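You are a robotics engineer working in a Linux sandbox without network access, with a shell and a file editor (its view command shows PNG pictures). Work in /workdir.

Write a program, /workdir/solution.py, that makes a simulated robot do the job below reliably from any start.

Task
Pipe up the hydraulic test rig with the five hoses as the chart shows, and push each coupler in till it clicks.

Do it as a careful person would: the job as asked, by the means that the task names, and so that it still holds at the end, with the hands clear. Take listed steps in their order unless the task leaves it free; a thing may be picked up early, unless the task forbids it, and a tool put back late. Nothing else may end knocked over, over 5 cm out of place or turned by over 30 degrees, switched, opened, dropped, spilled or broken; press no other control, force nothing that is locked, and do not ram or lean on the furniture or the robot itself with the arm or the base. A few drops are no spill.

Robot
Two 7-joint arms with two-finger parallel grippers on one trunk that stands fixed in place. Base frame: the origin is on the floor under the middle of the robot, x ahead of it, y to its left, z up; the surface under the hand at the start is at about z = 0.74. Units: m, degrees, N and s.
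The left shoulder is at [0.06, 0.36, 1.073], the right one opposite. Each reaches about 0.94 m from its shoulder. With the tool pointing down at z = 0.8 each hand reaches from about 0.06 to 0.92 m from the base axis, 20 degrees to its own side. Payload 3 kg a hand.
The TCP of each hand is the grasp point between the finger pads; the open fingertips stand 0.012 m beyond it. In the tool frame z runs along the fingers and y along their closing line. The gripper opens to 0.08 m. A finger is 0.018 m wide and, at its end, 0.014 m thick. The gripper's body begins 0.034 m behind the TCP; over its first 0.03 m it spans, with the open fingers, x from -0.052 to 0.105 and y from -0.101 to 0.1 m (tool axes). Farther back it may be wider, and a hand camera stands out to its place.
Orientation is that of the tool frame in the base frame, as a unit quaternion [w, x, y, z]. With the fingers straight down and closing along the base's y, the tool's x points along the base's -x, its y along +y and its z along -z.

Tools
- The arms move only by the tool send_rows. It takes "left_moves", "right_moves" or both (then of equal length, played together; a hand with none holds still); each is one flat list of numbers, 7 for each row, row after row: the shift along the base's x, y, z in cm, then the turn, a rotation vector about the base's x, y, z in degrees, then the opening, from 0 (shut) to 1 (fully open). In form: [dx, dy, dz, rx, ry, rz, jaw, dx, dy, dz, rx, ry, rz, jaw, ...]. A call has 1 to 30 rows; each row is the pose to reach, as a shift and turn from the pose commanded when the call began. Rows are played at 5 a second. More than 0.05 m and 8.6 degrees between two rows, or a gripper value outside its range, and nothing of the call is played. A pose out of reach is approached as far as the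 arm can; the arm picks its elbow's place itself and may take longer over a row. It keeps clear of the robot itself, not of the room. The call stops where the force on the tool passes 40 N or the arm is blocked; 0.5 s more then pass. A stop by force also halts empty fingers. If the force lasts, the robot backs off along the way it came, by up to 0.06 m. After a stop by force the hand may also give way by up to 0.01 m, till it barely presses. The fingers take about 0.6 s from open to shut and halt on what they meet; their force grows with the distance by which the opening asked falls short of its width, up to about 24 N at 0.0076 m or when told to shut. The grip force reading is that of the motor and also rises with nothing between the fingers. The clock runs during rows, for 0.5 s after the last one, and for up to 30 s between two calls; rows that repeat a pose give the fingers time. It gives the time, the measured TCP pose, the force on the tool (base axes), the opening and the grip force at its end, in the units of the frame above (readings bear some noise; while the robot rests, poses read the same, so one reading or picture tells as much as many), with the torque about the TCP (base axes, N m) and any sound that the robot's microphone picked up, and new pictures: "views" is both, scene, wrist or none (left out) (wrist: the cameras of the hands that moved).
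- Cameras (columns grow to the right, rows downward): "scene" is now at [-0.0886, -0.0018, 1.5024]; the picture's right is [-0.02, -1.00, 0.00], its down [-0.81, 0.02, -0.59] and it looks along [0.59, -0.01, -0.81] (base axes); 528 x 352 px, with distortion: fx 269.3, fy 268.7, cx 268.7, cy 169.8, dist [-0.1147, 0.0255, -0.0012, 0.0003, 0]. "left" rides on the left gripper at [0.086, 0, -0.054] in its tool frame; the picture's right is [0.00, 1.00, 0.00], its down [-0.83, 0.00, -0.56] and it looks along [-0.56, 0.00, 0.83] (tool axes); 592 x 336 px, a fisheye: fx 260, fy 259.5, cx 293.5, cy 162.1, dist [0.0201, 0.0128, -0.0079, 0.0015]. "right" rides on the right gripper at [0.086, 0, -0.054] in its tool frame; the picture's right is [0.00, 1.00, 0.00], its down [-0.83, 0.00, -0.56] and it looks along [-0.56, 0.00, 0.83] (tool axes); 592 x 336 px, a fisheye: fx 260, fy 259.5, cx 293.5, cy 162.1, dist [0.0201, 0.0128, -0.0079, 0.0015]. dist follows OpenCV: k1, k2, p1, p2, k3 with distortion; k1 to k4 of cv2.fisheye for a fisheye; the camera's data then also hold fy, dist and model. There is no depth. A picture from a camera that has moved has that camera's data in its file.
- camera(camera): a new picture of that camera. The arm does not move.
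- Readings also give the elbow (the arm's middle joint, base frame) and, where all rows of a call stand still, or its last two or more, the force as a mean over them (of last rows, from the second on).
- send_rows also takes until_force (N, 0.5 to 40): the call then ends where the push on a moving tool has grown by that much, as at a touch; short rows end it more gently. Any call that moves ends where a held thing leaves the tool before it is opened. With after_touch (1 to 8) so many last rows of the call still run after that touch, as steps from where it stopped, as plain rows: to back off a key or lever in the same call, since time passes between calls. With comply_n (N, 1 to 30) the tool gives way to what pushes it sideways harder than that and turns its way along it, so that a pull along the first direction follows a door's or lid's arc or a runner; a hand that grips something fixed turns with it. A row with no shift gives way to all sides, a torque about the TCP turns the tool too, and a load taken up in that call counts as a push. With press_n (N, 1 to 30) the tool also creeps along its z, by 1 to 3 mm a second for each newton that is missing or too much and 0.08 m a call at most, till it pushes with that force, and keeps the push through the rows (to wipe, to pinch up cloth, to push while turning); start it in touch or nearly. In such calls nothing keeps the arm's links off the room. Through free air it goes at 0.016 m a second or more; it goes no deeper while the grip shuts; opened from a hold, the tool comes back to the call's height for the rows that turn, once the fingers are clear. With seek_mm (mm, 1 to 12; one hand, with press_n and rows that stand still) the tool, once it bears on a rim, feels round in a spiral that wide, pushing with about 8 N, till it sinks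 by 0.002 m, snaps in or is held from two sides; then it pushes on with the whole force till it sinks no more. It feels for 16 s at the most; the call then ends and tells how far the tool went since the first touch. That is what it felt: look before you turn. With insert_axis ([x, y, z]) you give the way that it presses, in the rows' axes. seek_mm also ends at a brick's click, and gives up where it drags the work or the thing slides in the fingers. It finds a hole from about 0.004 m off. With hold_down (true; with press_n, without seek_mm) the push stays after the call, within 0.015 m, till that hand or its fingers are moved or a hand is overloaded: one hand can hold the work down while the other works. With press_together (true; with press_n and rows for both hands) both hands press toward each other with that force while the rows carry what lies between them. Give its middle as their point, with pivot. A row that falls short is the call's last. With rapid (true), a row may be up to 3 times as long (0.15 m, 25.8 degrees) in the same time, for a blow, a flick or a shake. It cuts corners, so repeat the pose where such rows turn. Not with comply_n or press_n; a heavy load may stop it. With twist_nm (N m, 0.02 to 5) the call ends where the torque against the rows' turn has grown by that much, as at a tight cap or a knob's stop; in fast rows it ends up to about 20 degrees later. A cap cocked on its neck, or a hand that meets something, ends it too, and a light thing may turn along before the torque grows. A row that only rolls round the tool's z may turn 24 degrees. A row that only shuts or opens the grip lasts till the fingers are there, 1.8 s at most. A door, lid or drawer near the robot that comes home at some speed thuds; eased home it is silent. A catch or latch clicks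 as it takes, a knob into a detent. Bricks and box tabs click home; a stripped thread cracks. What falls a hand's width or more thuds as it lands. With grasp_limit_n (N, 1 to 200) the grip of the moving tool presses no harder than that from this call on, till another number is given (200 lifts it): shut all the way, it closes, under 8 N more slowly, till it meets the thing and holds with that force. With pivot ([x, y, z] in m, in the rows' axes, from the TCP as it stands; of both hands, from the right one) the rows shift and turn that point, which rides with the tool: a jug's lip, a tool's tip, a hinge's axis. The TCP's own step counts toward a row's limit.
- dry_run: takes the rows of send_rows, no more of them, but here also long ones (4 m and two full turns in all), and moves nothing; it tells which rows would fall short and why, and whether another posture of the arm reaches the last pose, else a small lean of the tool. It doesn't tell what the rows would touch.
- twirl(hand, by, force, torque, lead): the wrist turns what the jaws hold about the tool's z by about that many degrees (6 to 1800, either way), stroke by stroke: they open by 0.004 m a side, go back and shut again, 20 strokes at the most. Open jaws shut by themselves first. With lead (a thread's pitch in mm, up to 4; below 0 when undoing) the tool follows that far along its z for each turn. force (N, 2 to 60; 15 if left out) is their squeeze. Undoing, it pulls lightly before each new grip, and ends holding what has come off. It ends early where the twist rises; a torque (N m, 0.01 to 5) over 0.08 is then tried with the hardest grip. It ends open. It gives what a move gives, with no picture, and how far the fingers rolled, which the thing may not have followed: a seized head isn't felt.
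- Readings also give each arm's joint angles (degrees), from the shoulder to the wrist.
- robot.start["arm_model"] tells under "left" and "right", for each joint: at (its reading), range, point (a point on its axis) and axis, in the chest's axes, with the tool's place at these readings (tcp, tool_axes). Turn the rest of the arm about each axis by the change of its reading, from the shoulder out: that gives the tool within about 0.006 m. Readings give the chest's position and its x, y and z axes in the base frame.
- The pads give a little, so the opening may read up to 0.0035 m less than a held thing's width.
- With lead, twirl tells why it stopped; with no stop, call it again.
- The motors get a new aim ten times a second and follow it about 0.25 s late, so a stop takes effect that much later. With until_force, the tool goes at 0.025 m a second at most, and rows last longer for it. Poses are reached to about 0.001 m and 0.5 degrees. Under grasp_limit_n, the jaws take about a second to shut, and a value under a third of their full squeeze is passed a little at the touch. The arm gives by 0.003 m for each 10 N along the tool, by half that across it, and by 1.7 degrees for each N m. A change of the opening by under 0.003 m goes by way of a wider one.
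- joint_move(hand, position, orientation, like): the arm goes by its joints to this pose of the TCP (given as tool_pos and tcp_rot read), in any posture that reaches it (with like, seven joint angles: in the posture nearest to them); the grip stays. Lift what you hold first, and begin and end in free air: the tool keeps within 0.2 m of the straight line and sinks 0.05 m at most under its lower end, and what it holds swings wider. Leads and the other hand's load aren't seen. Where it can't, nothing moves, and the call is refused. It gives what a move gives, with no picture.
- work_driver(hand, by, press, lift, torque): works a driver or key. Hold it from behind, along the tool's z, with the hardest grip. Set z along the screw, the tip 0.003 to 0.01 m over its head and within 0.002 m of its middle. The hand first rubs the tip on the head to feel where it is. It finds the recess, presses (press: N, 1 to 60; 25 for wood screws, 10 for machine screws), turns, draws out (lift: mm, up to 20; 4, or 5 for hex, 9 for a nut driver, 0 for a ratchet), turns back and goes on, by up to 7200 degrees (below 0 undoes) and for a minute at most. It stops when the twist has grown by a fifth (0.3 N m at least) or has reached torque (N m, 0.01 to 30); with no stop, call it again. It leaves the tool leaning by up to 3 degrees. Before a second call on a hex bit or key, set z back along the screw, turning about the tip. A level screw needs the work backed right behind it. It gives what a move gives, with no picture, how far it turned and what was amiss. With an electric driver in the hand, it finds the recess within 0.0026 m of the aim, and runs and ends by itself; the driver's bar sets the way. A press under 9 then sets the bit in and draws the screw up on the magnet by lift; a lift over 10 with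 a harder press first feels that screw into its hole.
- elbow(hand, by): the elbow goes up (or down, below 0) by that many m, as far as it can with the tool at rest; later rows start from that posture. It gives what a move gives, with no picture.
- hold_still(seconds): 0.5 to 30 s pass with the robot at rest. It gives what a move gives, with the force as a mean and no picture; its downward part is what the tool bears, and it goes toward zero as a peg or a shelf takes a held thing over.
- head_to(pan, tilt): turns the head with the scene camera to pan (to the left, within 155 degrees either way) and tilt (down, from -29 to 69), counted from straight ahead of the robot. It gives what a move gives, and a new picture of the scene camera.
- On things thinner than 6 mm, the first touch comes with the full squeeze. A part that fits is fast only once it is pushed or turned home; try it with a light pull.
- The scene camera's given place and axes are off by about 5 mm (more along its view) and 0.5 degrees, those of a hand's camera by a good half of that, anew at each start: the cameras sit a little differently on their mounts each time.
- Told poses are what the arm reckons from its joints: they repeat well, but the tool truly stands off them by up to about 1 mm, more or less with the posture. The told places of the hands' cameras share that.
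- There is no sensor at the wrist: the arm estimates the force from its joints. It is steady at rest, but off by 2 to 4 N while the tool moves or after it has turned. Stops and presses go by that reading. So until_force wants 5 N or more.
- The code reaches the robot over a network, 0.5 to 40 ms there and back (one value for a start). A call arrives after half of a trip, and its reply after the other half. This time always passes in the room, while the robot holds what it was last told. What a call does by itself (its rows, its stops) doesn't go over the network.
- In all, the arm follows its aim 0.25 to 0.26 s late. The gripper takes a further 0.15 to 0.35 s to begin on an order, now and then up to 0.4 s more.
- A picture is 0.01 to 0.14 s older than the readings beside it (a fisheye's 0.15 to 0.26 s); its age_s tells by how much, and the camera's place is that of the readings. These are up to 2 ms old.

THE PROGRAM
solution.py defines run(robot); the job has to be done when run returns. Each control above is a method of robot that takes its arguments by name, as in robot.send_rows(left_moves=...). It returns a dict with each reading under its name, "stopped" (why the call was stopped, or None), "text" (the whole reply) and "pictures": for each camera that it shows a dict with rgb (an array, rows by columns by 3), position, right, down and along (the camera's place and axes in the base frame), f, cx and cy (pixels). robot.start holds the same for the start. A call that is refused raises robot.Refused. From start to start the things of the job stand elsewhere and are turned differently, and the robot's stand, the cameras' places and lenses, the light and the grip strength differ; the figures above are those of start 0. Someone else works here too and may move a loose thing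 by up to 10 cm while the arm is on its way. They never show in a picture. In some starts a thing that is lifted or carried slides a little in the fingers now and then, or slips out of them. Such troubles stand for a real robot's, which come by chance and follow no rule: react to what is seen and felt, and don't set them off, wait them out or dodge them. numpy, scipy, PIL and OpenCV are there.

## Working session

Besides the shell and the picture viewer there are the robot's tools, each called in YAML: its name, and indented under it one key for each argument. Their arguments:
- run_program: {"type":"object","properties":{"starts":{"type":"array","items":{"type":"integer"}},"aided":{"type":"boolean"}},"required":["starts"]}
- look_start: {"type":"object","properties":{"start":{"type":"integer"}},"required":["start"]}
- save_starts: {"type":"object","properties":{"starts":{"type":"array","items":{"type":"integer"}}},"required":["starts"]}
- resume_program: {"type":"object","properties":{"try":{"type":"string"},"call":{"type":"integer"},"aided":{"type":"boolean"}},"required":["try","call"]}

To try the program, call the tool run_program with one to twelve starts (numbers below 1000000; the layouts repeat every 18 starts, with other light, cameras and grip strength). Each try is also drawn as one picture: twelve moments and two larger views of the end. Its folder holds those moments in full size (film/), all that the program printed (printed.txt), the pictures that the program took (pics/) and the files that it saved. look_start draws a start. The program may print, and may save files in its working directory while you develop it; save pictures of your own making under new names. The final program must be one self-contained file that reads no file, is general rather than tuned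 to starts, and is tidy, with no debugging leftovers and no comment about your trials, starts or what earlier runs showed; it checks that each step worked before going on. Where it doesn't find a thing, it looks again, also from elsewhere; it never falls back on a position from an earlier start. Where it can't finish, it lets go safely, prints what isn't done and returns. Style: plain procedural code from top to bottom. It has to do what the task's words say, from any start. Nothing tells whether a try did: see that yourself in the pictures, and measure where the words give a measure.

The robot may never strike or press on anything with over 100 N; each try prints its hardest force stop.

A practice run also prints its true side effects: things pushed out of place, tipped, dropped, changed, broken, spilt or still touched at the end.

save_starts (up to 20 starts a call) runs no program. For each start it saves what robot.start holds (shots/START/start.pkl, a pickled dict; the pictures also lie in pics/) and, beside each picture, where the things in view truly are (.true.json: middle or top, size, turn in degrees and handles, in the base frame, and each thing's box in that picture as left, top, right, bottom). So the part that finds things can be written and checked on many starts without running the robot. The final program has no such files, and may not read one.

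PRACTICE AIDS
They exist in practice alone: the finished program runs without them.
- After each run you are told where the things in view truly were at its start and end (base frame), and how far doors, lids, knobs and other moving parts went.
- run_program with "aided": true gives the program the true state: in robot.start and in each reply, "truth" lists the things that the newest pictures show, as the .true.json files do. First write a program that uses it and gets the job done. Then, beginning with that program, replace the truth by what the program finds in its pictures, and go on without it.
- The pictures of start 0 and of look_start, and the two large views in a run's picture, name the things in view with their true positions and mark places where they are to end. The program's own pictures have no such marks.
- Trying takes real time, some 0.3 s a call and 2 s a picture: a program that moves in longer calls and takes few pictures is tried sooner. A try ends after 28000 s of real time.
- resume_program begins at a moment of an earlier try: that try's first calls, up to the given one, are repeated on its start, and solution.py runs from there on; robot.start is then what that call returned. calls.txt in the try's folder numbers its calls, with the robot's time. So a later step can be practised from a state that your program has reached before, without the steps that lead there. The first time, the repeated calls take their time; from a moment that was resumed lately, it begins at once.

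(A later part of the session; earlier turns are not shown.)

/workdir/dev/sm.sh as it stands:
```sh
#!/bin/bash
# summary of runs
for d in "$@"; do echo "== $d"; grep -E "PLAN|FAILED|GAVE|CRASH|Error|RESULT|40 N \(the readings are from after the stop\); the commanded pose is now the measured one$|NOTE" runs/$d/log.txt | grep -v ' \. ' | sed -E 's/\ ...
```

```bash
cd /workdir && cat src/40_arms.py src/50_plans.py
```

```text
# ---------------------------------------------------------------- the arms' kinematics

def shoulder(hand):
    return world["chest"] + world["arm_model"][hand]["point"][0]


def joint_frames(hand, q):
    """For a batch of joint angles: the TCP, the tool's axes and each joint's point and axis."""
    model = world["arm_model"][hand]
    spin, shift = np.tile(np.eye(3), (len(q), 1, 1)), np.tile(world["chest"], (len(q), 1))
    points, axes = [], []
    for k, (point, axis) in enumerate(zip(np.array(model["point"]), unit(model["axis"]))):
        points.append(spin @ point + shift)
        axes.append(spin @ axis)
        angle = np.radians(q[:, k] - model["at"][k])[:, None, None]
        cross = np.array([[0, -axis[2], axis[1]], [axis[2], 0, -axis[0]], [-axis[1], axis[0], 0]])
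        spin = spin @ (np.eye(3) + np.sin(angle) * cross + (1 - np.cos(angle)) * (cross @ cross))
        shift = points[-1] - spin @ point
    return (spin @ np.array(model["tcp"]) + shift, spin @ np.array(model["tool_axes"]).T,
            np.stack(points, 1), np.stack(axes, 1))


def joints_toward(hand, q, p, R, rounds):
    """Least joint motion toward a pose, as the robot moves; gives the joints and what is left over."""
    for _ in range(rounds):
        tcp, tool, points, axes = joint_frames(hand, q)
        jacobian = np.concatenate([np.cross(axes, tcp[:, None] - points), axes], 2)
        error = np.c_[p - tcp, 0.5 * np.cross(tool, R, axis=-2).sum(-1)]
        square = jacobian.transpose(0, 2, 1) @ jacobian + 1e-4 * np.eye(6)
        step = np.degrees(jacobian @ np.linalg.solve(square, error[..., None]))[..., 0]
        q = q + step * np.minimum(1, 25 / (np.abs(step).max(1, keepdims=True) + 1e-9))
        left_over = norm(error * [1, 1, 1, 0.2, 0.2, 0.2])
        if left_over.max() < 0.02 / rounds:
            break
    return q, left_over


def arm_balls(hand, q):
    """Balls that cover the arm from the elbow to the fingers: their middles and radii."""
    tcp, tool, points, axes = joint_frames(hand, q)
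    inward = -1 if hand == "left" else 1
    elbow, wrist, back = points[:, 3], points[:, 5], -tool[:, :, 2]
    up_arm = -axes[:, 4] * inward
    balls = [(elbow + 0.06 * axes[:, 3], 0.068), (elbow - 0.06 * axes[:, 3], 0.068), (wrist + 0.28 * up_arm, 0.065),
             (wrist + 0.14 * up_arm + 0.04 * inward * axes[:, 5], 0.08), (wrist, 0.062),
             (wrist + 0.08 * inward * axes[:, 5], 0.058), (tcp + 0.24 * back, 0.06), (tcp + 0.14 * back, 0.075),
             (tcp + 0.07 * back + 0.07 * tool[:, :, 1], 0.045), (tcp + 0.07 * back - 0.07 * tool[:, :, 1], 0.045),
             (tcp + 0.06 * back + 0.09 * tool[:, :, 0], 0.025), (tcp + 0.06 * back, 0.056), (tcp + 0.01 * back, 0.03)]
    return np.stack([middle for middle, _ in balls], 1), np.array([radius for _, radius in balls])


def hand_gap(p, R, opening=None, plugged=()):
    """The hand's least distance from the rig, the chart and plugged couplers; with an opening, the fingers count too."""
    boxes = list(HAND_BOXES)
    if opening is not None:
        boxes.append((-0.009, 0.009, -opening / 2 - 0.014, opening / 2 + 0.014, -0.035, FINGERTIP))
    points = np.concatenate([np.stack(np.meshgrid(*[np.linspace(lo, hi, 2 + int((hi - lo) / 0.012)) for lo, hi in
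                                                    np.reshape(box, (3, 2))]), -1).reshape(-1, 3) for box in boxes])
    couplers = np.reshape([(-0.036, 0.0, y - 0.008, y + 0.008, 0.0, z + 0.007) for _, y, z in PORTS[list(plugged)]], (-1, 6))
    return float(gap_to_boxes(to_rig(p + points @ R.T), np.r_[RIG_BOXES, BACK_BOXES, couplers]).min())


def posture_room(hand, q):
    """How far postures stay from the joints' ends, the wall and the arm's own foot, in degrees; 2 mm count as one."""
    ends = np.array(world["arm_model"][hand]["range"])
    room = np.minimum(q - ends[:, 0], ends[:, 1] - q).min(1)
    middles, radii = arm_balls(hand, q)
    wall = (to_rig(middles)[..., 1] - radii).min(1) - BENCH_RIGHT
    foot = (norm((middles - shoulder(hand))[:, 6:, :2]) - radii[6:]).min(1) - 0.095
    return np.minimum.reduce([room, q[:, 3] - 35, 4 + wall / 0.002, 4 + foot / 0.002])


def postures_for(hand, p, R):
    """Joint angles that reach a pose, with the elbow in various places."""
    inward = -1 if hand == "left" else 1
    swing = inward * yaw_of(p - shoulder(hand))
    spin = wrap(swing - inward * yaw_of(-R[:, 0]) + 45) - 45
    seeds = [[swing + lean, 15, -lean, 125, wrist, 30, spin + lap - wrist] for lap in (-360, 0, 360)
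             for lean in (-40, -20, 0, 20, 40, 60) for wrist in (-80, -40, 0, 40, 80)
             if -240 < spin + lap - wrist < 150]
    q, left_over = joints_toward(hand, np.array(seeds, float), p, R, 12)
    return q[(left_over < 0.002) & (posture_room(hand, q) > 4)]


def poses_along(path, step, step_deg):
    """The poses after the first of a path, in steps no longer than given."""
    poses = []
    for (p0, R0), (p1, R1) in zip(path, path[1:]):
        spin = Rot.from_matrix(R1 @ R0.T).as_rotvec()
        count = max(1, int(np.ceil(max(norm(p1 - p0) / step, np.degrees(norm(spin)) / step_deg))))
        parts = np.arange(1, count + 1)[:, None] / count
        poses += zip(p0 + parts * (p1 - p0), Rot.from_rotvec(parts * spin).as_matrix() @ R0)
    return poses


def rehearse(hand, q, path):
    """Where postures end that follow a path, and at what cost; infinite if they cannot."""
    first, q, room, travel = q, q.copy(), np.full(len(q), 90.0), np.zeros(len(q))
    for p, R in poses_along(path, 0.04, 15):
        going = room > 4
        if not going.any():
            break
        moved, left_over = joints_toward(hand, q[going], p, R, 4)
        room[going] = np.minimum(room[going], np.where(left_over < 0.015, posture_room(hand, moved), -1))
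        stride = np.abs(moved - q[going]).max(1)
        travel[going] += stride + 10 * np.maximum(stride - 30, 0)
        q[going] = moved
    cost = (np.maximum(20 - room, 0) / 10) ** 2 + travel / 400 + np.abs(np.c_[first, q][:, [2, 4, 9, 11]]).sum(1) / 400
    return q, np.where(room > 4, cost, np.inf)


def can_follow(hand, way):
    """Whether the arm gets along a way from where it is now."""
    return rehearse(hand, world[hand]["q"][None], [world[hand]["aim"]] + way)[1][0] < np.inf


def best_posture(hand, path):
    """The posture at a path's start that follows it most easily, and its cost."""
    postures = postures_for(hand, *path[0])
    if len(postures) == 0:
        return None, np.inf
    costs = rehearse(hand, postures, path)[1]
    return postures[costs.argmin()], float(costs.min())


# ---------------------------------------------------------------- moving and looking

def take_readings(reply):
    for hand in HANDS:
        if hand + "_tool_pos" in reply:
            w, x, y, z = reply[hand + "_tcp_rot"]
            world[hand].update(p=np.array(reply[hand + "_tool_pos"], float), R=Rot.from_quat([x, y, z, w]).as_matrix(),
                               q=np.array(reply[hand + "_joint angles"], float), width=reply[hand + "_grip_width"],
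                               force=np.array(reply[hand + "_force"], float))
    return reply


def move(hand, path=(), opening=None, speed=0.2, hold=0, **options):
    """Plays a path of (position, axes) poses; gives the last reply."""
    arm = world[hand]
    if opening is not None:
        arm.update(opening=opening, holds=False)
    poses = poses_along([arm["aim"]] + list(path), speed / 5, 8.0)
    poses += [poses[-1] if poses else arm["aim"]] * hold
    while True:
        batch, poses = poses[:22], poses[22:]
        p0, R0 = arm["aim"]
        rows = [np.r_[100 * (p - p0), Rot.from_matrix(R @ R0.T).as_rotvec(degrees=True), arm["opening"] / 0.08]
                for p, R in batch]
        reply = take_readings(world["robot"].send_rows(**{hand + "_moves": np.ravel(rows).tolist()}, **options))
        if not reply["stopped"] and norm(arm["p"] - batch[-1][0]) > 0.012:
            reply = dict(reply, stopped="it fell short")
        if not reply["stopped"]:
            arm["aim"] = batch[-1]
        elif touched(reply):
            line = poses_along([arm["aim"]] + batch, 0.0002, 1.0)
            arm["aim"] = min(line, key=lambda pose: norm(pose[0] - arm["p"]))
        else:
            arm["aim"] = (arm["p"], arm["R"])
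        if reply["stopped"] or not poses:
            return reply


def touched(reply):
    return "as much as was asked" in (reply["stopped"] or "")


def glide(hand, path, **options):
    """A move that is meant to meet nothing."""
    reply = move(hand, path, **options)
    if reply["stopped"]:
        raise Failed(f"the {hand} hand: {reply['stopped'].split(';')[0]}")


def set_fingers(hand, opening):
    """Opens or shuts the fingers; a stop by force halts them, so they then get a second go."""
    if move(hand, opening=opening, hold=4)["stopped"]:
        move(hand, hold=4)


def shifted(hand, shift):
    p, R = world[hand]["aim"]
    return [(p + shift, R)]


def by_joints(hand, p, R, q):
    """Goes by the joints to a pose, in the posture q; false if the robot finds no way there."""
    arm, (x, y, z, w) = world[hand], Rot.from_matrix(R).as_quat().tolist()
    try:
        reply = take_readings(world["robot"].joint_move(hand=hand, position=p.tolist(), orientation=[w, x, y, z], like=q.tolist()))
    except world["robot"].Refused:
        dbg('NOTE refused', hand, to_rig(p).round(3), q.round())
        return False
    arm["aim"] = (arm["p"], arm["R"])
    if reply["stopped"] or norm(arm["p"] - p) > 0.01:
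        raise Failed(f"the {hand} arm was stopped: {reply['stopped']}")
    arm["aim"] = (p, R)
    return True


def swing(hand, p, R, q=None):
    """Goes through free air to a pose, in the posture q; from higher up if the direct way is not clear."""
    arm = world[hand]
    if q is None:
        q, _ = best_posture(hand, [(p, R), (p, R)])
    if q is None:
        raise Failed(f"the {hand} arm does not reach {p.round(2)}")
    if np.abs(q - arm["q"]).max() < 8 and norm(arm["p"] - p) < 0.003 and np.abs(arm["R"] - R).max() < 0.02:
        return
    passed = zip(*joint_frames(hand, np.linspace(arm["q"], q, 16)[1:-1])[:2])
    if all(hand_gap(*pose, 0.04) > 0.025 and pose[0][2] > TABLE_Z + 0.09 for pose in passed) and by_joints(hand, p, R, q):
        return
    ends = np.array(world["arm_model"][hand]["range"])
    high = np.clip(joints_toward(hand, q[None], p + 0.13 * Z, R, 6)[0], ends[:, 0] + 10, ends[:, 1] - 10)
    if not by_joints(hand, *[part[0] for part in joint_frames(hand, high)[:2]], high[0]):
        raise Failed(f"the {hand} arm has no way to {p.round(2)}")
    if not by_joints(hand, p, R, q):
        glide(hand, [(p, R)])


def rig_pose(x, y, z, yaw=0.0, tilt=0.0, roll=0.0):
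    return from_rig([x, y, z]), tool_axes(world["rig_yaw"] + yaw, tilt, roll)


def look(hand, tag=''):
    """A picture of a hand's camera, with its true place and the tool's pose that goes with it."""
    view = as_view(world["robot"].camera(camera=hand)["pictures"][hand])
    tool = view["R"] @ CAMERA_R.T
    view.update(tool_R=tool, tool_p=view["p"] - tool @ CAMERA_P, width=world[hand]["width"])
    dbg_save(tag, remounted(view, world[hand]["mount"]), hand)
    return remounted(view, world[hand]["mount"])


# ---------------------------------------------------------------- planning

NO_PLAN = dict(cost=np.inf)
DETOUR = 4.0


def cheapest(plans):
    return min(plans, key=lambda plan: plan["cost"], default=NO_PLAN)


def holding(p, yaw, above=0.0, roll=0.0):
    """The tool's pose that holds a sleeve's middle over the point p of the rig's frame.

    In free air the hand leans away from a near shoulder, so that the elbow need not fold right up.
    """
    tcp = p + above * Z + turn(Z, yaw) @ turn(X, roll) @ [-GRIP_BACK, 0.0, GRIP_Z - AXIS_Z]
    tcp, tool = rig_pose(*tcp, yaw, TILT, roll)
    outward = min((at_height(tcp - 0.3 * tool[:, 2] - shoulder(hand), 0.0) for hand in HANDS), key=norm)
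    away = min(190 * (0.385 - norm(outward)), 250 * above, -450 * (p[0] + 0.105), 25.0)
    return tcp, turn(np.cross(Z, outward), max(away, 0.0)) @ tool


def lean(port):
    """How far the hand rolls about the coupler at a port, to keep aside of the tipper's barrel."""
    return 36.0 if PORT_NAMES[port] == "TIP" else 0.0


def before_port(port, out, above=0.0):
    """The tool's pose with the sleeve that far from a port."""
    return holding(PORTS[port] - (SLEEVE_END + out) * X, 0.0, above, lean(port))


def hands_for(*points):
    """The hands that may go to all these points while the other one is parked."""
    return [hand for hand in HANDS if all(p[1] > -0.15 if hand == "left" else p[1] < 0.20 for p in points)]


def ends_of(bench, colour):
    return [end for end in bench["ends"] if end["colour"] == colour]


def whole_line(end):
    """Points 5 mm apart from the front of an end's sleeve back along its hose."""
    return np.r_[end["p"] + np.arange(0.01, -0.016, -0.005)[:, None] * heading(end["yaw"]), end["trail"]]


def in_loops(points, colours, margin=0.027):
    """Which points lie in or close by the loops that these hoses make once they are plugged in."""
    inside = np.zeros(len(points), bool)
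    for sides in [PORTS[world["chart"][colour], 1] for colour in colours]:
        inside |= (points[:, 0] > -0.113 - margin) & (np.abs(points[:, 1] - sides.mean()) < np.ptp(sides) / 2 + margin)
    return inside


def begun():
    return [colour for colour in COLOURS if ports_of(colour, True)]


def other_hoses(bench, colour):
    """Search trees of the places that all other hoses, and the plugged ones, cover.

    The brass and the shadows of this hose's own couplers are left out.
    """
    found = {}
    for k, other in enumerate(COLOURS):
        level = bench if ports_of(other, False) else bench["loops"]
        points = level["corner"] + np.argwhere(level["cover"][::2, ::2, k] > (0.6 if other == "black" else 0.4)) / 500
        for end in ends_of(bench, colour):
            local = (points - end["p"][:2]) @ turn(Z, end["yaw"])[:2, :2]
            points = points[(np.abs(local) > [0.026, dict(yellow=0.008, black=0.014).get(other, 0.0)]).any(1)]
        if level is not bench:
            points = points[in_loops(points, [other])]
        found[other] = np.concatenate([points] + [np.repeat(whole_line(end)[:, :2], 3, 0) for end in ends_of(bench, other)])
    return {name: cKDTree(np.concatenate([np.full((3, 2), 9.0)] + [found[other] for other in colours if other != colour]))
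            for name, colours in (("all", COLOURS), ("plugged", begun()))}


def room_at(others, points, which="all"):
    """How far points are from the other hoses; stray specks do not count."""
    return others[which].query(np.asarray(points)[..., :2], 3)[0][..., -1]


def grip_cost(hand, p, yaw):
    """What it costs to set the fingers down where they have been before, or inside a loop, round which a hose would wind."""
    count = sum(hand == before and norm((p - place)[:2]) < 0.015 and abs(wrap(yaw - turned)) < 20
                for before, place, turned in world["tried"])
    enclosed = in_loops(p[None], [colour for colour in COLOURS if not ports_of(colour, False)], -0.005)[0]
    return (0.0, 3.0, 12.0, np.inf)[min(count, 3)] + 15.0 * enclosed


def grip_room(others, p, yaw):
    """The free room round the open fingers at a coupler; below zero where the hand cannot go."""
    if hand_gap(*holding(p, yaw), GAPE, world["plugged"]) < 0.006 or p[0] < BENCH_FRONT + 0.008:
        return -1.0
    return float(room_at(others, p + patch(range(-14, 7, 4), range(-27, 28, 3)) @ turn(Z, yaw).T).min())


def crowding(others, p, yaw):
    """From 0, where a coupler could be gripped with room to spare, to 1, where it could not."""
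    return float(np.clip(1 - grip_room(others, p, yaw) / 0.035, 0, 1)) ** 2


def landings(others, colour, first, second, creep):
    """Where a hose's free end may lie while the first is in its port: (cost, place, yaw), best first.

    The bent hose works it farther from the rig by up to creep.
    """
    def place(depth):
        aside = np.sqrt((LENGTHS[colour] - 0.08) ** 2 - (depth - 0.07) ** 2) * np.sign(first - second)
        return np.array([-depth, PORTS[first, 1] + aside, AXIS_Z]), yaw_of([0.11 - depth, aside])

    depths = np.arange(0.16, 0.25, 0.02)
    crowds = np.array([crowding(others, *place(depth)) for depth in depths])
    found = [(12 * crowds[(depths >= depth) & (depths < depth + creep)].mean() + 15 * abs(depth - 0.165), *place(depth))
             for depth in depths[:4]]
    return sorted(found, key=lambda landing: landing[0])


def resting_places(others, colour, tail):
    """Where to lay down a coupler whose hose runs to the point tail: (cost, place, yaw), best first."""
    if ports_of(colour, True):
        return landings(others, colour, *ports_of(colour, True), *ports_of(colour, False), 0.03)
    found, home = [], PORTS[world["chart"][colour], 1].mean()
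    taut, weight = (1.15, 80) if tail[0] < BENCH_FRONT + 0.01 else (0.8, 15)
    for depth, side in itertools.product((0.16, 0.185, 0.21), np.arange(-0.46, 0.39, 0.04)):
        p, yaw = np.array([-depth, side, AXIS_Z]), 70.0 if side > tail[1] else -70.0
        found.append((8 * crowding(others, p, yaw) + 10 * (depth - 0.16) + 6 * abs(side - home)
                      + weight * max(0.0, taut * LENGTHS[colour] - abs(side - tail[1])), p, yaw))
    return sorted(found, key=lambda place: place[0])


def way_up(p, yaw):
    """From a grip on the bench up, and far enough from the rig to turn the hand."""
    return [holding(p, yaw), holding(p, yaw, OVER), holding(np.minimum(p, [-0.125, 9, 9]), yaw, OVER)]


def way_in(port):
    return [before_port(port, 0.05), before_port(port, -0.005)]


def way_draping(colour, port, p, past, pull=0.0):
    """Carries a hanging hose sideways past the place p, lets its tail settle, and draws it back there on the way to a port.

    It first pulls the hose by so much farther from the rig. At the end the hand leans so that its camera sees the tail.
    """
    high, top, roll = LENGTHS[colour] - 0.07, p + HANG * X + past * Y, lean(port) or 16 * np.sign(past)
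    low = np.array([p[0] + 0.07, (top[1] + 2 * PORTS[port, 1]) / 3, AXIS_Z])
    return ([holding(top - pull * X, 0.0, high)] + [holding(top, 0.0, high - down) for down in np.linspace(0, 0.04, 8)]
            + [holding(low, 0.0, 0.12, lean(port)), holding(PORTS[port] - 0.08 * X, 0.0, 0.05, roll)])


def plan_second(end, first, port):
    """The cheapest way to take a lying end to its hose's second port, turned so that it makes a plain loop."""
    p, yaw = end["p"], end["yaw"]
    natural = 120 * np.sign(first - port)
    between = np.array([min(p[0] / 2 - 0.05, -0.125), (p[1] + PORTS[port, 1]) / 2, AXIS_Z])
    way = [holding(p, yaw, 0.04), holding(between, (natural + wrap(yaw - natural)) / 2, 0.09, lean(port) / 2),
           before_port(port, 0.095, 0.05)]
    plans = []
    for hand in hands_for(p, PORTS[port]):
        q, cost = best_posture(hand, way_up(p, yaw)[:2] + way + way_in(port))
        plans.append(dict(step=connect, cost=cost + grip_cost(hand, p, yaw), hand=hand, q=q, way=way, port=port, tail=p))
    return cheapest(plans)


def plan_first(end, others):
    """The cheapest way to plug in an end of a loose hose, trailing its other end to where it can be gripped."""
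    colour, best = end["colour"], NO_PLAN
    rise, caught = way_up(end["p"], end["yaw"]), in_loops(end["trail"][-1:], begun()).any()
    if end["under"]:
        rise.append(holding(np.array([HANG - 0.17, end["p"][1], AXIS_Z]), 0.0, LENGTHS[colour] - 0.07))
    for first, second in itertools.permutations(world["chart"][colour]):
        for cost, p, yaw in landings(others, colour, first, second, 0.05)[:3]:
            if not hands_for(end["p"], PORTS[first]) or cost + 1 >= best["cost"]:
                break
            cost += 2 * plan_second(dict(p=p, yaw=yaw + 15 * np.sign(yaw)), first, second)["cost"]
            for past, pull, doubt in ((0.11 * np.sign(yaw), 0.07, 0.0), (0.07 * np.sign(yaw), 0.03, 1.0)):
                way = rise + way_draping(colour, first, p, past, pull * caught)
                for hand in hands_for(end["p"], PORTS[first], p + past * Y) if cost + doubt + 0.6 < best["cost"] else ():
                    q, effort = best_posture(hand, way + way_in(first))
                    best = cheapest([best, dict(step=connect, hand=hand, q=q, way=way[1:], port=first, tail=p, past=past,
                                                cost=cost + doubt + effort + grip_cost(hand, end["p"], end["yaw"]))])
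    return best


def plan_connect(end, others):
    done, free = ports_of(end["colour"], True), ports_of(end["colour"], False)
    room = grip_room(others, end["p"], end["yaw"])
    if room < 0.003 or end["score"] == 0:
        return NO_PLAN
    plan = plan_second(end, *done, *free) if done else plan_first(end, others)
    return dict(plan, cost=plan["cost"] + 2 * max(0.0, 1 - room / 0.012), grip=(end["p"], end["yaw"]))


def way_over(colour, p, yaw, spot, spot_yaw):
    """From a grip to just over another spot; a hose that is plugged in at one end is kept slack."""
    way = way_up(p, yaw) + [holding(spot, spot_yaw, 0.08)]
    for port in ports_of(colour, True):
        between = np.minimum(0.45 * (p + spot) + 0.1 * PORTS[port], [-0.125, 9, AXIS_Z])
        way = way[:2] + [holding(p, yaw, 0.05), holding(between, yaw + wrap(spot_yaw - yaw) / 2, 0.09), holding(spot, spot_yaw, 0.06)]
    return way + [holding(spot, spot_yaw, 0.015)]


def relay_grips(end, others):
    """Where the fingers fit round an end's sleeve or the hose behind it: (cost, hand, index on its line, yaw, askew)."""
    grips, line = [], whole_line(end)
    for k in [0, 2] * (end["score"] > 0) + list(range(9, min(len(line) - 2, 32 if end["colour"] in begun() else 40), 2)):
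        slant = 15 if k <= 2 else 30
        for askew in (0, 180, -slant, slant, 180 - slant, slant - 180):
            yaw = wrap(yaw_of(line[max(k - 2, 0)] - line[k + 2]) + askew)
            room = grip_room(others, line[k], yaw) if abs(yaw) < 145 else 0.0
            for hand in hands_for(line[k]) if room > 0.003 else ():
                cost = (0.15 * k or 1.5) + abs(yaw) / 200 + (askew % 180 > 0) + 0.01 / room + grip_cost(hand, line[k], yaw)
                grips.append((cost, hand, k, yaw, askew))
    return sorted(grips)


def plan_relay(end, others):
    """Grips an end that cannot be plugged from where it lies, or the hose behind it, and lays it elsewhere."""
    colour, line, held = end["colour"], whole_line(end), ports_of(end["colour"], True)
    overhang = LENGTHS[colour] - norm(end["p"] - PORTS[held[0]]) if held and end["p"][0] < BENCH_FRONT else 0.0
    places, usable, best = resting_places(others, colour, line[-1]), {}, NO_PLAN
    for first_cost, hand, k, yaw, askew in relay_grips(end, others)[:60]:
        if first_cost + places[0][0] + 3 >= best["cost"] or best_posture(hand, way_up(line[k], yaw))[1] == np.inf:
            continue
        for cost, goal, goal_yaw in [place for place in places if hand in hands_for(place[1])][:3]:
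            behind = 0.005 * (k - 2) + max(overhang, 0.0)
            spot = goal - (behind if held else min(behind, 0.1)) * heading(goal_yaw)
            way = way_over(colour, line[k], yaw, spot, goal_yaw + askew)
            if tuple(goal) not in usable:
                usable[tuple(goal)] = plan_connect(dict(end, p=goal, yaw=goal_yaw, score=1, under=False), others)["cost"]
            in_vain = np.clip(behind / 0.08, 0, 1) * max(0.0, 1 - norm(spot - line[k]) / 0.06)
            cost += first_cost + min(usable[tuple(goal)] / 2, 25.0) + 14 * in_vain
            if cost + 1 < best["cost"] and hand in hands_for(spot) and hand_gap(*way[-1], GAPE, world["plugged"]) > 0.006:
                q, effort = best_posture(hand, way)
                best = cheapest([best, dict(step=relay, cost=cost + effort, hand=hand, q=q, way=way[2 if held else 1:],
                                            grip=(line[k], yaw), tail=line[-1])])
    return best


def plan_rake(end, others):
    """Draws an end that lies close to the rig away from it with shut fingers: from behind, or pressing on its hose."""
    rakes, line = [], whole_line(end)
    for k, pressing in itertools.product(range(2, min(len(line) - 2, 33), 2), (False, True)):
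        behind, along = 0.005 * (k - 2), unit(line[k + 2] - line[k - 2])
        if end["p"][0] < -0.145 or abs(along[0]) > 0.75 or (pressing and behind < 0.04):
            continue
        edge = at_height(line[k], 0.0) + X * (-0.004 if pressing else (0.013 if behind < 0.03 else 0.009) + 0.016 * abs(along[0]))
        starts = [(edge - tool_axes(0, tilt) @ [0.009, 0.0, FINGERTIP], tilt) for tilt in (15, 22, 28)]
        starts = [(tcp, tilt) for tcp, tilt in starts if hand_gap(*rig_pose(*tcp, tilt=tilt), 0.0, world["plugged"]) > 0.003]
        for (tcp, tilt), depth in itertools.product(starts[:1], (0.08, 0.12, 0.145, 0.17, 0.2)):
            aside = np.sign(along[1]) * max(0.0, 0.05 - behind) * (tcp[0] < -0.02)
            goal = np.array([-depth, tcp[1] + aside, tcp[2]])
            room = room_at(others, np.linspace(tcp, goal - 0.01 * X, 30))
            swept = np.maximum.accumulate(room < 0.014).mean() * (depth + tcp[0])
            lies = np.array([min(end["p"][0], 0.9 * max(0.0, behind - 0.03) - depth - 0.017), end["p"][1] + aside, AXIS_Z])
            crowd = crowding(others, lies, -np.sign(along[1]) * np.clip(140 - 1150 * behind, 35, 120))
            cost = 30 * abs(behind - 0.04) + 1.5 * pressing + tilt / 20 + 4 * (room[0] < 0.02) + 40 * swept + 6 * crowd
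            cost += 20 * abs(depth - 0.16) + 10 * (depth < 0.1)
            if depth + tcp[0] > 0.03 and room_at(others, np.linspace(tcp, goal, 30), "plugged").min() > 0.014:
                for hand in hands_for(tcp, goal):
                    extra = grip_cost(hand, tcp, 0.0) + 0.3 * ((hand == "left") != (tcp[1] > 0))
                    rakes.append((cost + extra, hand, tcp, goal, tilt, pressing))
    for cost, hand, tcp, goal, tilt, pressing in sorted(rakes, key=lambda option: option[0])[:24]:
        way = [rig_pose(*p, tilt=tilt) for p in (tcp + 0.17 * Z - 0.02 * X, tcp + 0.11 * Z, tcp + 0.012 * Z, goal)]
        if min(hand_gap(*pose, 0.0, world["plugged"]) for pose in poses_along(way, 0.015, 8)) > 0.003:
            q, effort = best_posture(hand, way + [rig_pose(*goal + 0.15 * Z, tilt=TILT)])
            if effort < np.inf:
                return dict(step=rake, cost=cost + effort + 1, hand=hand, q=q, way=way, grip=(tcp, 0.0), pressing=pressing)
    return NO_PLAN


def lies_under(bench, end, colours):
    """Whether a hose of one of these colours crosses over this end's hose."""
    cover = on_map(bench, end["trail"][2:-4])
    over = cover[:, [COLOURS.index(colour) for colour in colours if colour != end["colour"]]]
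    return bool(((cover[:, COLOURS.index(end["colour"])] < 0.25) & (over > 0.5).any(1)).any())


def hindrance(bench, colour):
    """A cost for starting on a hose that lies under a loose one, or whose loop will cover a loose one."""
    loose = [other for other in COLOURS if other != colour and other not in begun()]
    cost = 3.0 * any(lies_under(bench, end, loose) for end in ends_of(bench, colour))
    for lines in [[whole_line(end)[6:12] for end in ends_of(bench, other)] for other in loose]:
        now, then = [sum(in_loops(line, colours).any() for line in lines) for colours in (begun(), begun() + [colour])]
        cost += 2.0 * (then - now) + 10.0 * (then == len(lines) > now)
    return cost


def plan_hose(bench, colour, planners):
    """The cheapest of these planners' steps for one hose."""
    plans, others = [], other_hoses(bench, colour)
    grippable = any(end["score"] > 0 and grip_room(others, end["p"], end["yaw"]) > 0.003 for end in ends_of(bench, colour))
    for planner, end in itertools.product(planners, ends_of(bench, colour)):
        plan = planner(dict(end, under=lies_under(bench, end, COLOURS)), others)
        if plan["cost"] < np.inf:
            extra = 6.0 * grippable if planner is plan_rake else 0.0 if colour in begun() else hindrance(bench, colour)
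            extra -= 10.0 * (colour in begun())
            plans.append(dict(plan, end=end, cost=plan["cost"] + extra + DETOUR * (planner is not plan_connect)))
            dbg('  option', colour, plan['step'].__name__, end['p'][:2].round(3), end['yaw'], plan['hand'], plan.get('port'), 'cost %.1f' % plans[-1]['cost'])
    return cheapest(plans)


def plan_next(bench):
    """The best next step: a begun hose comes first, and plugging in before laying a hose ready."""
    best, loose = NO_PLAN, [colour for colour in COLOURS if colour not in begun()]
    for colours, planners, good_enough in ((begun(), [plan_connect], -4), (begun(), [plan_relay, plan_rake], 2),
                                           (loose, [plan_connect], DETOUR + 3), (loose, [plan_relay, plan_rake], 0)):
        best = cheapest([best] + [plan_hose(bench, colour, planners) for colour in colours])
        if best["cost"] < good_enough:
            break
    return best
```

```bash
cd /workdir && cat src/60_steps.py; cat dev/dbg.py dev/s2.sh dev/ed.py
```

```text
# ---------------------------------------------------------------- the steps of the job

def touch_down(hand, depth):
    """Lowers the hand till it touches, slowly where the bench should be, by depth below."""
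    way = [shifted(hand, -down * Z)[0] for down in np.arange(depth - 0.003, depth + 0.006, 0.0008)]
    if not move(hand, way, speed=0.012, until_force=6)["stopped"]:
        raise Failed("the fingers did not meet the bench")
    dbg('touch', round(to_rig(world[hand]["p"])[2], 4))


def close_look(hand, end):
    """Follows a lying coupler with the hand's camera till the hand stands right over it; gives its place and yaw."""
    colour, p, yaw = end["colour"], end["p"], end["yaw"]
    for _ in range(3):
        glide(hand, [holding(p, yaw, 0.045)], hold=1)
        view = look(hand, 'close_' + colour)
        middle, axes, match = fit_coupler(view, colour, from_rig(p), turn(Z, world["rig_yaw"] + yaw), [10, 10, 0.2, 8, 3, 20])
        before = p, yaw
        p, yaw = at_height(to_rig(middle), AXIS_Z), yaw_of(axes[:, 0]) - world["rig_yaw"]
        if match < 1.2:
            around = bench_map(view, *(before[0][:2, None] + np.arange(-0.075, 0.075, 0.001)))
            near = [other for other in find_ends(around) if other["colour"] == colour]
            p, yaw = (near[0]["p"], near[0]["yaw"]) if near else (p + X, yaw)
        if norm(p - end["p"]) > 0.035 or abs(wrap(yaw - end["yaw"])) > 30 or hand_gap(*holding(p, yaw), GAPE, world["plugged"]) < 0.002:
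            break
        if match >= 1.2 and norm(p - before[0]) < 0.009 and abs(wrap(yaw - before[1])) < 17:
            return p, yaw
    raise Failed(f"the {colour} coupler does not lie where it did")


def pick_up(plan, others):
    """Grips a coupler's sleeve, or the hose at the plan's grip; gives how far ahead of the TCP that is held."""
    hand, end, (p, yaw), exact = plan["hand"], plan["end"], plan["grip"], "port" in plan
    arm = world[hand]
    swing(hand, *holding(p, yaw, OVER), rehearse(hand, plan["q"][None], way_up(p, yaw)[:2])[0][0])
    arm["opening"] = GAPE + np.clip(grip_room(others, p, yaw) - 0.007, 0, 0.008)
    if exact:
        p, yaw = close_look(hand, end)
    glide(hand, [holding(p, yaw, 0.028), holding(p, yaw, 0.016)], speed=0.1)
    for force in (6, 8):
        if not move(hand, [holding(p, yaw, 0.0003)], speed=0.012, until_force=force)["stopped"]:
            break
    if to_rig(arm["p"])[2] > GRIP_Z + 0.002:
        raise Failed("the fingers came down on something")
    set_fingers(hand, 0.0)
    if not (0.0105 if exact else 0.001) < arm["width"] < 0.0152:
        set_fingers(hand, GAPE)
        raise Failed(f"the fingers missed the {end['colour']} hose")
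    arm["holds"] = True
    return (from_rig(p) - arm["p"]) @ heading(world["rig_yaw"] + yaw) + 0.0008


def lay_down(hand):
    """Lowers what the hand holds onto the bench, lets go and rises."""
    move(hand, shifted(hand, (GRIP_Z + 0.003 - to_rig(world[hand]["p"])[2]) * Z), speed=0.025, until_force=7)
    set_fingers(hand, GAPE)
    p, yaw = at_height(to_rig(world[hand]["p"]), AXIS_Z), yaw_of(-world[hand]["R"][:, 0]) - world["rig_yaw"]
    move(hand, [holding(p + GRIP_BACK * heading(yaw), yaw, above) for above in (0.013, 0.023, 0.033, 0.13)])


def line_up(hand, colour, port, ahead):
    """Looks at the held coupler and its port; gives the tool's pose with the coupler level and its tip at the port's mouth."""
    glide(hand, [before_port(port, 0.05)], speed=0.1, hold=1)
    view = look(hand, 'held_' + colour)
    p, R, match = fit_held(view, colour, ahead)
    ring = find_ring(view, from_rig(PORTS[port]), 0.005)
    dbg('ring', None if ring is None else (1000 * (to_rig(ring) - PORTS[port])).round(1), 'ahead %.4f' % ahead)
    if ring is None:
        ring = from_rig(PORTS[port])
    tip = (p + TIP_END * R[:, 0] - view["tool_p"]) @ view["tool_R"]
    rise = np.degrees(np.arcsin(R[:, 0] @ view["tool_R"] @ tool_axes(0, TILT)[2]))
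    for left in range(8) if match > 0.9 else ():
        tool = before_port(port, 0)[1] @ turn(Y, rise - left)
        if hand_gap(ring - tool @ tip + (TIP_END - SLEEVE_END) * heading(world["rig_yaw"]), tool, 0.014) > 0:
            dbg('rise %.1f left %d' % (rise, left))
            return ring - tool @ tip, tool
    raise Failed(f"the {colour} coupler has slid in the fingers")


def push(hand, goal, force):
    """Moves the TCP slowly toward goal till the force has grown by so much, and eases off; gives the reply."""
    arm = world[hand]
    reply = move(hand, [(goal, arm["aim"][1])], speed=0.012, until_force=force)
    if not reply["stopped"]:
        move(hand, [(arm["p"], arm["aim"][1])])
    return reply


def plug_in(hand, colour, port, ahead):
    """Feels the held coupler into its port, pushes till it clicks, tries it with a light pull and lets go."""
    arm, inward = world[hand], heading(world["rig_yaw"])
    for _ in range(3):
        mouth, tool = line_up(hand, colour, port, ahead)
        glide(hand, [(mouth - 0.012 * inward, tool), (mouth - 0.005 * inward, tool)], speed=0.1)
        reply = move(hand, hold=20, press_n=18, seek_mm=4, insert_axis=inward.tolist())
        dbg('depth', (1000 * (arm['p'] - mouth)).round(1), 'snap' in reply["text"], (reply['stopped'] or '')[30:60])
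        if "snap" not in reply["text"] and (arm["p"] - mouth) @ inward > 0.003:
            reply = push(hand, arm["p"] + 0.012 * inward, 22)
            dbg('pushed', (1000 * (arm['p'] - mouth)).round(1), 'snap' in reply["text"])
        if "snap" in reply["text"]:
            break
    else:
        raise Failed(f"the {colour} coupler does not click in {PORT_NAMES[port]}")
    home = arm["aim"]
    held_fast = touched(push(hand, home[0] - 0.007 * inward, 7))
    dbg('pull', held_fast, (1000 * (arm['p'] - home[0])).round(1))
    if not held_fast or (home[0] - arm["p"]) @ inward > 0.003:
        raise Failed(f"the {colour} coupler does not hold in {PORT_NAMES[port]}")
    world["plugged"].add(port)
    move(hand, [home], hold=1)
    set_fingers(hand, 0.022)
    glide(hand, shifted(hand, -0.004 * inward - 0.03 * tool[:, 2]), speed=0.06)
    glide(hand, shifted(hand, -0.04 * inward + 0.11 * Z))


def settle_tail(plan, others):
    """Drapes the held hose again, farther out, while its tail is seen too near the rig to be gripped."""
    hand, colour, place, farther = plan["hand"], plan["end"]["colour"], plan["tail"], 0.0
    for _ in range(2):
        bench = bench_map(look(hand, 'tail_' + colour), MAP_X, place[1] + np.arange(-0.1, 0.1, 0.001))
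        tails = [end for end in find_ends(bench) if end["colour"] == colour and end["score"] > 1.7]
        tail = max(tails, key=lambda end: end["score"], default=None)
        dbg('NOTE tail', tail and (tail['p'][:2].round(3), round(tail['yaw']), round(tail['score'], 1)))
        if not tail or tail["p"][0] < place[0] + 0.015 or grip_room(others, tail["p"] + 0.006 * X, tail["yaw"]) > 0.003:
            return
        farther = min(farther + tail["p"][0] - place[0], 0.07)
        ways = [way_draping(colour, plan["port"], place - part * farther * X, plan["past"]) for part in (1.0, 0.6, 0.3)]
        ways = [way for way in ways if can_follow(hand, way + way_in(plan["port"]))]
        if not ways:
            return
        glide(hand, ways[0], speed=0.15, hold=1)


def connect(plan, others):
    ahead = pick_up(plan, others)
    glide(plan["hand"], plan["way"], speed=0.15, hold=1)
    if "past" in plan:
        settle_tail(plan, others)
    plug_in(plan["hand"], plan["end"]["colour"], plan["port"], ahead)


def relay(plan, others):
    pick_up(plan, others)
    glide(plan["hand"], plan["way"], speed=0.15)
    lay_down(plan["hand"])


def rake(plan, others):
    hand, way = plan["hand"], plan["way"]
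    swing(hand, *way[0], plan["q"])
    glide(hand, way[1:3], opening=0.0, speed=0.12)
    touch_down(hand, 0.012)
    rise = -0.001 if plan["pressing"] else 0.001
    move(hand, shifted(hand, rise * Z) + shifted(hand, at_height(way[3][0] - way[2][0], rise)), speed=0.025, until_force=15)
    upright = world[hand]["p"] + 0.15 * Z, tool_axes(world["rig_yaw"], TILT)
    glide(hand, shifted(hand, 0.004 * heading(world["rig_yaw"]) + 0.004 * Z) + [upright])


def lift_clear(hand):
    arm = world[hand]
    if arm["p"][2] < TABLE_Z + 0.16:
        move(hand, [(at_height(arm["p"], TABLE_Z + 0.17) - 0.01 * heading(world["rig_yaw"]), arm["R"])], speed=0.12)


def back_out(plan, others):
    """After a step that failed: lays down what the hand still holds and lifts it clear."""
    hand = plan["hand"]
    arm, inward = world[hand], heading(world["rig_yaw"])
    if not arm["holds"] or arm["width"] < 0.0015:
        lift_clear(hand)
        return
    move(hand, shifted(hand, min(0.0, -0.065 - to_rig(arm["p"])[0]) * inward), speed=0.05)
    move(hand, [(at_height(arm["p"], max(arm["p"][2], TABLE_Z + 0.11)) - 0.03 * inward, arm["R"])], speed=0.1)
    places = [place for place in resting_places(others, plan["end"]["colour"], plan["tail"]) if hand in hands_for(place[1])]
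    for _, p, yaw in places[:12] + [(0.0, *plan["grip"])]:
        way = [holding(p, yaw, 0.08), holding(p, yaw, 0.02)]
        if can_follow(hand, way):
            move(hand, way, speed=0.12)
            break
    lay_down(hand)


def lookout(hand, vantage=0):
    """The poses from which a hand's camera overlooks its half of the bench."""
    x, side, z, tilt = ((-0.08, 0.26, 0.26, -22), (-0.12, 0.17, 0.23, -15), (-0.02, 0.33, 0.32, -25))[vantage]
    return rig_pose(x, side if hand == "left" else -side, z, tilt=tilt)


def parked(hand):
    return rig_pose(-0.10, 0.50 if hand == "left" else -0.45, 0.28, tilt=-10)


def survey(vantage=0):
    """Maps the hoses with both hands' cameras, and checks that the plugged ones are still in their ports."""
    for hand in sorted(HANDS, key=lambda hand: abs(to_rig(world[hand]["p"])[1])):
        swing(hand, *lookout(hand, vantage))
        if world[hand]["opening"] > 0:
            set_fingers(hand, 0.0)
    views = [look(hand, 'over') for hand in HANDS]
    bench = map_hoses(views)
    pulled_out = {port for colour in COLOURS for port in ports_of(colour, True) if not sits_in_port(bench, views, colour, port)}
    if pulled_out and vantage == 0:
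        dbg('NOTE pulled out', pulled_out)
        world["plugged"] -= pulled_out
        bench = map_hoses(views)
    dbg('ENDS', *['%s(%.0f,%.0f,%.0f)%.1f' % (e['colour'][:3], *1000 * e['p'][:2], e['yaw'], e['score']) for e in bench['ends']])
    return bench


def locate_rig(robot):
    """Finds the rig with the head's camera, then exactly from its ports with the hands' cameras."""
    p, yaw, score = find_rig(as_view(robot.start["pictures"]["scene"]))
    for pan, tilt in ((0, 52), (0, 40), (25, 50), (-25, 50)):
        if score < 0.68:
            for hand, side in zip(HANDS, (0.36, -0.36)):
                swing(hand, np.array([0.42, side, 1.12]), tool_axes(0))
            p, yaw, score = max((p, yaw, score), find_rig(as_view(robot.head_to(pan=pan, tilt=tilt)["pictures"]["scene"])),
                                key=lambda found: found[2])
    dbg('rig', p, yaw, score)
    if score < 0.5:
        raise Failed("the rig is not to be seen")
    world.update(rig_p=p, rig_yaw=yaw)
    for shift in (0.0, 0.03, -0.03):
        views = []
        for hand in HANDS:
            swing(hand, *lookout(hand))
        p, yaw, _ = find_rig(look("left" if shift else "right", 'rig'), np.r_[world["rig_p"][:2], world["rig_yaw"]])
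        dbg('rig', p, yaw, _)
        world.update(rig_p=p, rig_yaw=yaw)
        for hand, sides in zip(HANDS, ((0.2, 0.05), (-0.26, -0.08))):
            for side in sides:
                glide(hand, [rig_pose(-0.055, side + shift, 0.125, tilt=TILT)], hold=1)
                views.append(look(hand, 'ports'))
            glide(hand, [lookout(hand)])
        if fit_ports(views) >= 4 and fit_ports(views) >= 10:
            return
    raise Failed("the rig's ports are not to be seen")


def look_at_chart():
    for hand, side, tilt in (("right", -0.06, 15), ("left", 0.10, 15), ("right", -0.15, 25), ("left", 0.04, 25)):
        glide(hand, [rig_pose(0.02, side, 0.32, tilt=tilt)], hold=1)
        chart = read_chart(look(hand, 'chart'))
        glide(hand, [lookout(hand)])
        if chart:
            return chart
    raise Failed("the chart cannot be read")


def set_up(robot):
    take_readings(robot.start)
    for hand in HANDS:
        arm = world[hand]
        mount = find_mount(as_view(robot.start["pictures"][hand]), arm["width"])
        arm.update(aim=(arm["p"], arm["R"]), opening=0.08, holds=False, mount=np.zeros(6) if mount is None else mount)
    locate_rig(robot)
    world["chart"] = look_at_chart()


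def carry_out(plan, others):
    idle = HANDS[plan["hand"] == "left"]
    world["tried"].append((plan["hand"], *plan["grip"]))
    dbg('PLAN', _n[0] - 1, plan['step'].__name__, plan['hand'], plan['end']['colour'], plan['end']['p'][:2].round(3), PORT_NAMES[plan['port']] if 'port' in plan else 'at %d,%d,%d%s' % (*1000 * plan['grip'][0][:2], plan['grip'][1], ' press' * plan.get('pressing', 0)), 'far', plan.get('tail', X)[:2].round(3), 'cost %.1f' % plan['cost'])
    try:
        swing(idle, *parked(idle))
        plan["step"](plan, others)
    except Failed as failure:
        dbg('FAILED', failure)
        print("Trying anew:", failure)
        back_out(plan, others)
    if plan.get("port") in world["plugged"]:
        world["tried"].pop()


def pipe_up():
    """Looks, plans and acts till all ports are plugged; where there is no plan, looks again from elsewhere."""
    vantage = 0
    for steps_left in range(50, -1, -1):
        try:
            bench = survey(vantage)
            plan = plan_next(bench)
        except Failed as failure:
            dbg('FAILED survey', failure)
            print("No look at the bench:", failure)
            plan = NO_PLAN
            for hand in HANDS:
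                lift_clear(hand)
        vantage = vantage + 1 if plan["cost"] == np.inf else 0
        if len(world["plugged"]) == len(PORTS) or vantage == 3 or steps_left == 0:
            return
        if vantage == 0:
            carry_out(plan, other_hoses(bench, plan["end"]["colour"]))


def run(robot):
    world.update(robot=robot, arm_model=robot.start["arm_model"], chest=np.array(robot.start["chest position"]), left={}, right={},
                 rig_p=np.array([9.0, 0.0, TABLE_Z]), rig_yaw=0.0, plugged=set(), tried=[])
    try:
        set_up(robot)
        pipe_up()
    except Failed as failure:
        dbg('GAVE UP', failure)
        print("Stopped:", failure)
    missing = [name for port, name in enumerate(PORT_NAMES) if port not in world["plugged"]]
    dbg('RESULT', missing)
    print("Not connected: " + ", ".join(missing) if missing else "All ten couplers are in.")


# ---- development only
import pickle as _pk, time as _time, traceback as _tb
_n = [0]
def dbg(*a):
    with open('log.txt', 'a') as f:
        print('[%.0f c%d]' % (world.get('_t', 0), world.get('_calls', 0)), *a, file=f)
def dbg_save(tag, view, hand, **more):
    _n[0] += 1
    w = {k: v for k, v in world.items() if k not in ('robot', 'views', 'map')}
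    _pk.dump(dict(view=dict(view, rgb=view['rgb'].astype(np.uint8)), hand=hand, world=w, **more), open('%03d_%s.pkl' % (_n[0], tag), 'wb'))
    dbg('pic', _n[0], tag, hand)
class Rec:
    def __init__(s, r): s.r = r; s.start = r.start; s.Refused = r.Refused
    def __getattr__(s, name):
        def call(**k):
            r = getattr(s.r, name)(**k)
            world['_t'] = r.get('time_s', world.get('_t', 0)); world['_calls'] = world.get('_calls', 0) + 1
            if 'truth' in r: world['_truth'] = r['truth']
            if name in ('send_rows', 'joint_move'):
                h = k.get('hand') or ('left' if 'left_moves' in k else 'right')
                extra = [l for l in r['text'].split('\n') if not l.startswith(('left_', 'right_', 'chest', 'head p', 'time_s', 'left joints', 'right joints', 'stop'))]
                p = (1000 * to_rig(r[h + '_tool_pos'])).round(1).tolist() if 'rig_p' in world else r[h + '_tool_pos']
                dbg('   .', name[:5], h[0], p, 'F', r[h + '_force'], 'w', r[h + '_grip_width'], r[h + '_gripper_force'], 'q', *np.round(r[h + '_joint angles']).astype(int).tolist(), ('STOP ' + r['stopped'][:150]) if r['stopped'] else '', *extra)
            return r
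        return call
np.set_printoptions(suppress=True, linewidth=200)
_run = run
def run(robot):
    try:
        _run(Rec(robot))
    except Exception:
        dbg('CRASH', _tb.format_exc())

#!/bin/bash
# short summary: leaves out plain second plugs and empty tail looks
cd /workdir; dev/sm.sh $(cd runs; ls -d $@) | grep -vE "cost -[89]\.[0-9]$|tail None" | sed -E 's/connect/con/; s/NOTE tail/  t/; s/^\[[0-9]+ (c[0-9]+)\]/\1/; s/[][]//g; s/  */ /g; s/ far \([^)]*\)//; s/ cost//; s/ right/ R/; s/ left/ L/; s/; the comm.*//'
def sub(f,a,b,n=1):
    import glob
    f=glob.glob('/workdir/src/%s*'%f)[0]
    s=open(f).read(); assert s.count(a)==n,(f,a,s.count(a)); open(f,'w').write(s.replace(a,b))
def fun(f,name,text):
    import glob,re
    f=glob.glob('/workdir/src/%s*'%f)[0]
    s=open(f).read(); a=s.index('\ndef %s('%name)+1
    m=re.search(r'\n\n\n(def |# ---|class )',s[a:]); b=a+m.start()+1 if m else len(s)
    open(f,'w').write(s[:a]+text.strip('\n')+'\n'+s[b:] if text else s[:a]+s[b+2:])
```

```bash
cd /workdir && dev/s2.sh 023_start36 023_start41 023_start44; grep -n -B14 -A14 "does not hold" runs/023_start36/log.txt | cut -c1-260
```

```text
== 023_start36
c21 7 con R black -.179 -.098 TIP 4.4
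c31 t ((-.135, -.033), 81, 2.1)
c67 16 rake R red -.047 .028 at -35,57,0 8.2
c77 18 relay L green -.001 .403 at 0,403,-99 9.5
c92 20 con R green -.054 .114 DOWN 3.1
c138 29 con L red -.134 .038 PUMP 8.8
c153 FAILED the red coupler does not hold in PUMP
c165 34 con R red -.151 .145 PUMP 5.2
c211 43 con L blue -.245 .016 TANK 4.5
c221 t ((-.153, .016), -78, 2.1)
c257 52 con R yellow -.066 -.423 UP 3.1
c305 RESULT 
== 023_start41
c21 7 con L blue -.204 .025 TANK 6.4
c31 t ((-.148, .066), -45, 1.7)
c37 FAILED the blue coupler has slid in the fingers
c42 13 rake R yellow -.053 -.016 at -35,-56,0 7.3
c53 15 con R yellow -.182 -.028 UP 2.8
c99 24 con R black -.129 -.471 TIP 2.1
c146 33 con L blue -.152 .06 TANK 7.7
c156 t ((-.149, .016), -78, 2.1)
c177 FAILED the fingers came down on something
c183 41 con R blue -.154 .022 T -5.9
c190 FAILED the fingers came down on something
c196 44 con L blue -.154 .021 T -5.3
c203 FAILED the fingers came down on something
c209 47 con R blue -.154 .023 T -2.9
c216 FAILED the fingers came down on something
c222 50 relay L blue -.154 .024 at -153,23,99 .4
c258 56 con L red -.094 .346 PUMP 6.0
c306 65 rake L green -.137 .049 at -116,49,0 7.4
c316 67 relay R green -.192 .081 at -191,80,72 6.6
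c330 69 con R green -.161 -.184 DOWN 2.0
c376 RESULT 
== 023_start44
c21 7 con R black -.214 .003 TIP 4.1
c67 16 con R yellow -.079 -.426 UP 4.0
c93 21 relay L yellow -.281 -.122 at -246,-122,1 -2.6
c129 27 con L blue -.197 .065 TANK 7.3
c139 t ((-.152, .011), -81, 2.1)
c175 36 relay L green -.059 .433 at -58,432,-87 9.9
c190 38 con R green -.19 -.139 DOWN 2.2
c199 FAILED the green coupler does not lie where it did
c205 43 con R green -.191 -.138 DOWN 5.2
c213 FAILED the green coupler does not lie where it did
c219 48 relay L green -.19 -.139 at -190,-138,-72 6.9
c233 50 con R green -.221 -.148 DOWN 2.1
c257 55 relay L green -.193 .007 at -164,-40,-53 4.6
c293 61 con R red -.089 .052 PUMP 2.2
c339 RESULT 
243-[305 c146]    . send_ l [-54.9, -130.7, 222.6] F [2.8, 1.1, -8.7] w 0.0138 24.3 q 123 49 -81 119 52 56 16 
244-[309 c147]    . send_ l [-85.6, 170.8, 106.2] F [4.4, 2.9, -9.2] w 0.0138 23.8 q 112 24 -82 157 90 31 -50 
245-[309 c148] pic 32 tail_red left
246-[309 c148] NOTE tail None
247-[311 c149]    . send_ l [-65.3, 168.9, 56.3] F [5.1, 3.7, -8.9] w 0.0138 24.4 q 100 41 -63 150 89 28 -40 
248-[311 c150] pic 33 held_red left
249-[311 c150] fit red [-0.  -0.1 -0.4 -1.2  2.2 -0.1] sharp 2.01 tone 0.79 0.67
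250-[311 c150] ring [ 0.  -0.2  0.3] ahead 0.0055
251-[311 c150] rise -0.0 left 0
252-[312 c151]    . send_ l [-30.6, 169.1, 57.9] F [2.4, 1.5, -8.0] w 0.0138 23.9 q 96 44 -63 144 86 32 -38 
253-[324 c152]    . send_ l [-12.7, 168.7, 59.6] F [7.0, 3.7, -8.8] w 0.0123 23.6 q 93 46 -62 142 80 32 -34 STOP stopped in row 20 (left hand): it sank and bears again, or is held from two sides; the commanded pose is now the measured one the left tool went si
254-[324 c152] depth [12.8 -0.2  1.4] True  it sank and bears again, or i
255-[325 c153]    . send_ l [-17.5, 168.6, 59.6] F [-6.5, -0.1, -1.1] w 0.0123 24.4 q 94 45 -62 142 80 32 -34 STOP stopped in row 3 (left hand): the force on the tool changed by as much as was asked; the commanded pose now lies on the row's line, as far along 
256-[325 c153] pull True [-4.8 -0.1  0. ]
257:[325 c153] FAILED the red coupler does not hold in PUMP
258-[326 c154]    . send_ l [-63.3, 168.2, 59.1] F [2.0, -2.0, -0.4] w 0.0123 23.7 q 100 41 -63 149 84 28 -35  heard: pop
259-[328 c155]    . send_ l [-91.8, 167.8, 110.2] F [0.4, -1.4, 0.2] w 0.0123 24.0 q 120 35 -81 158 71 29 -25 
260-[331 c156]    . send_ l [-160.2, 135.1, 34.1] F [0.4, -0.5, -5.5] w 0.0123 23.5 q 124 55 -67 154 76 46 57 
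261-[333 c157]    . send_ l [-159.7, 135.3, 18.3] F [-0.6, -0.4, -0.2] w 0.0123 23.9 q 122 57 -64 153 79 45 56 STOP stopped in row 4 (left hand): the force on the tool changed by as much as was asked; the commanded pose now lies on the row's line, as far along
262-[334 c158]    . send_ l [-159.7, 135.3, 18.3] F [-1.0, -0.3, -0.9] w 0.0252 0.1 q 122 57 -64 153 79 45 56 
263-[336 c159]    . send_ l [-158.7, 135.3, 144.2] F [-1.8, 0.3, 0.3] w 0.0252 0.1 q 140 55 -94 157 56 60 64 
264-[340 c160]    . joint l [-80.2, 260.0, 390.4] F [-1.3, -0.3, 5.1] w 0.0252 0.0 q 6 -19 0 127 2 93 5 
265-[342 c161]    . joint l [-80.1, 259.7, 260.0] F [-1.6, 0.0, 6.5] w 0.0252 0.0 q 6 -12 0 140 2 74 5 
266-[343 c162]    . send_ l [-80.2, 259.8, 260.1] F [-2.4, -0.3, 6.5] w 0.0 17.9 q 6 -12 0 140 2 74 5 
267-[345 c163]    . joint r [-80.1, -260.0, 259.5] F [-1.0, 0.4, 0.6] w 0.0 17.4 q 17 -8 2 136 8 72 16 
268-[345 c164] pic 34 over left
269-[345 c165] pic 35 over right
270-[345 c165] ENDS blu(-204,312,78)2.3 blu(-237,14,-87)2.0 red(-151,145,15)2.6 red(-193,-26,-57)2.3 yel(-65,-420,-78)2.7 yel(-133,-139,102)2.4
271-[345 c165]   option red connect [-0.151  0.145] 15.0 right 1 cost 5.2
```

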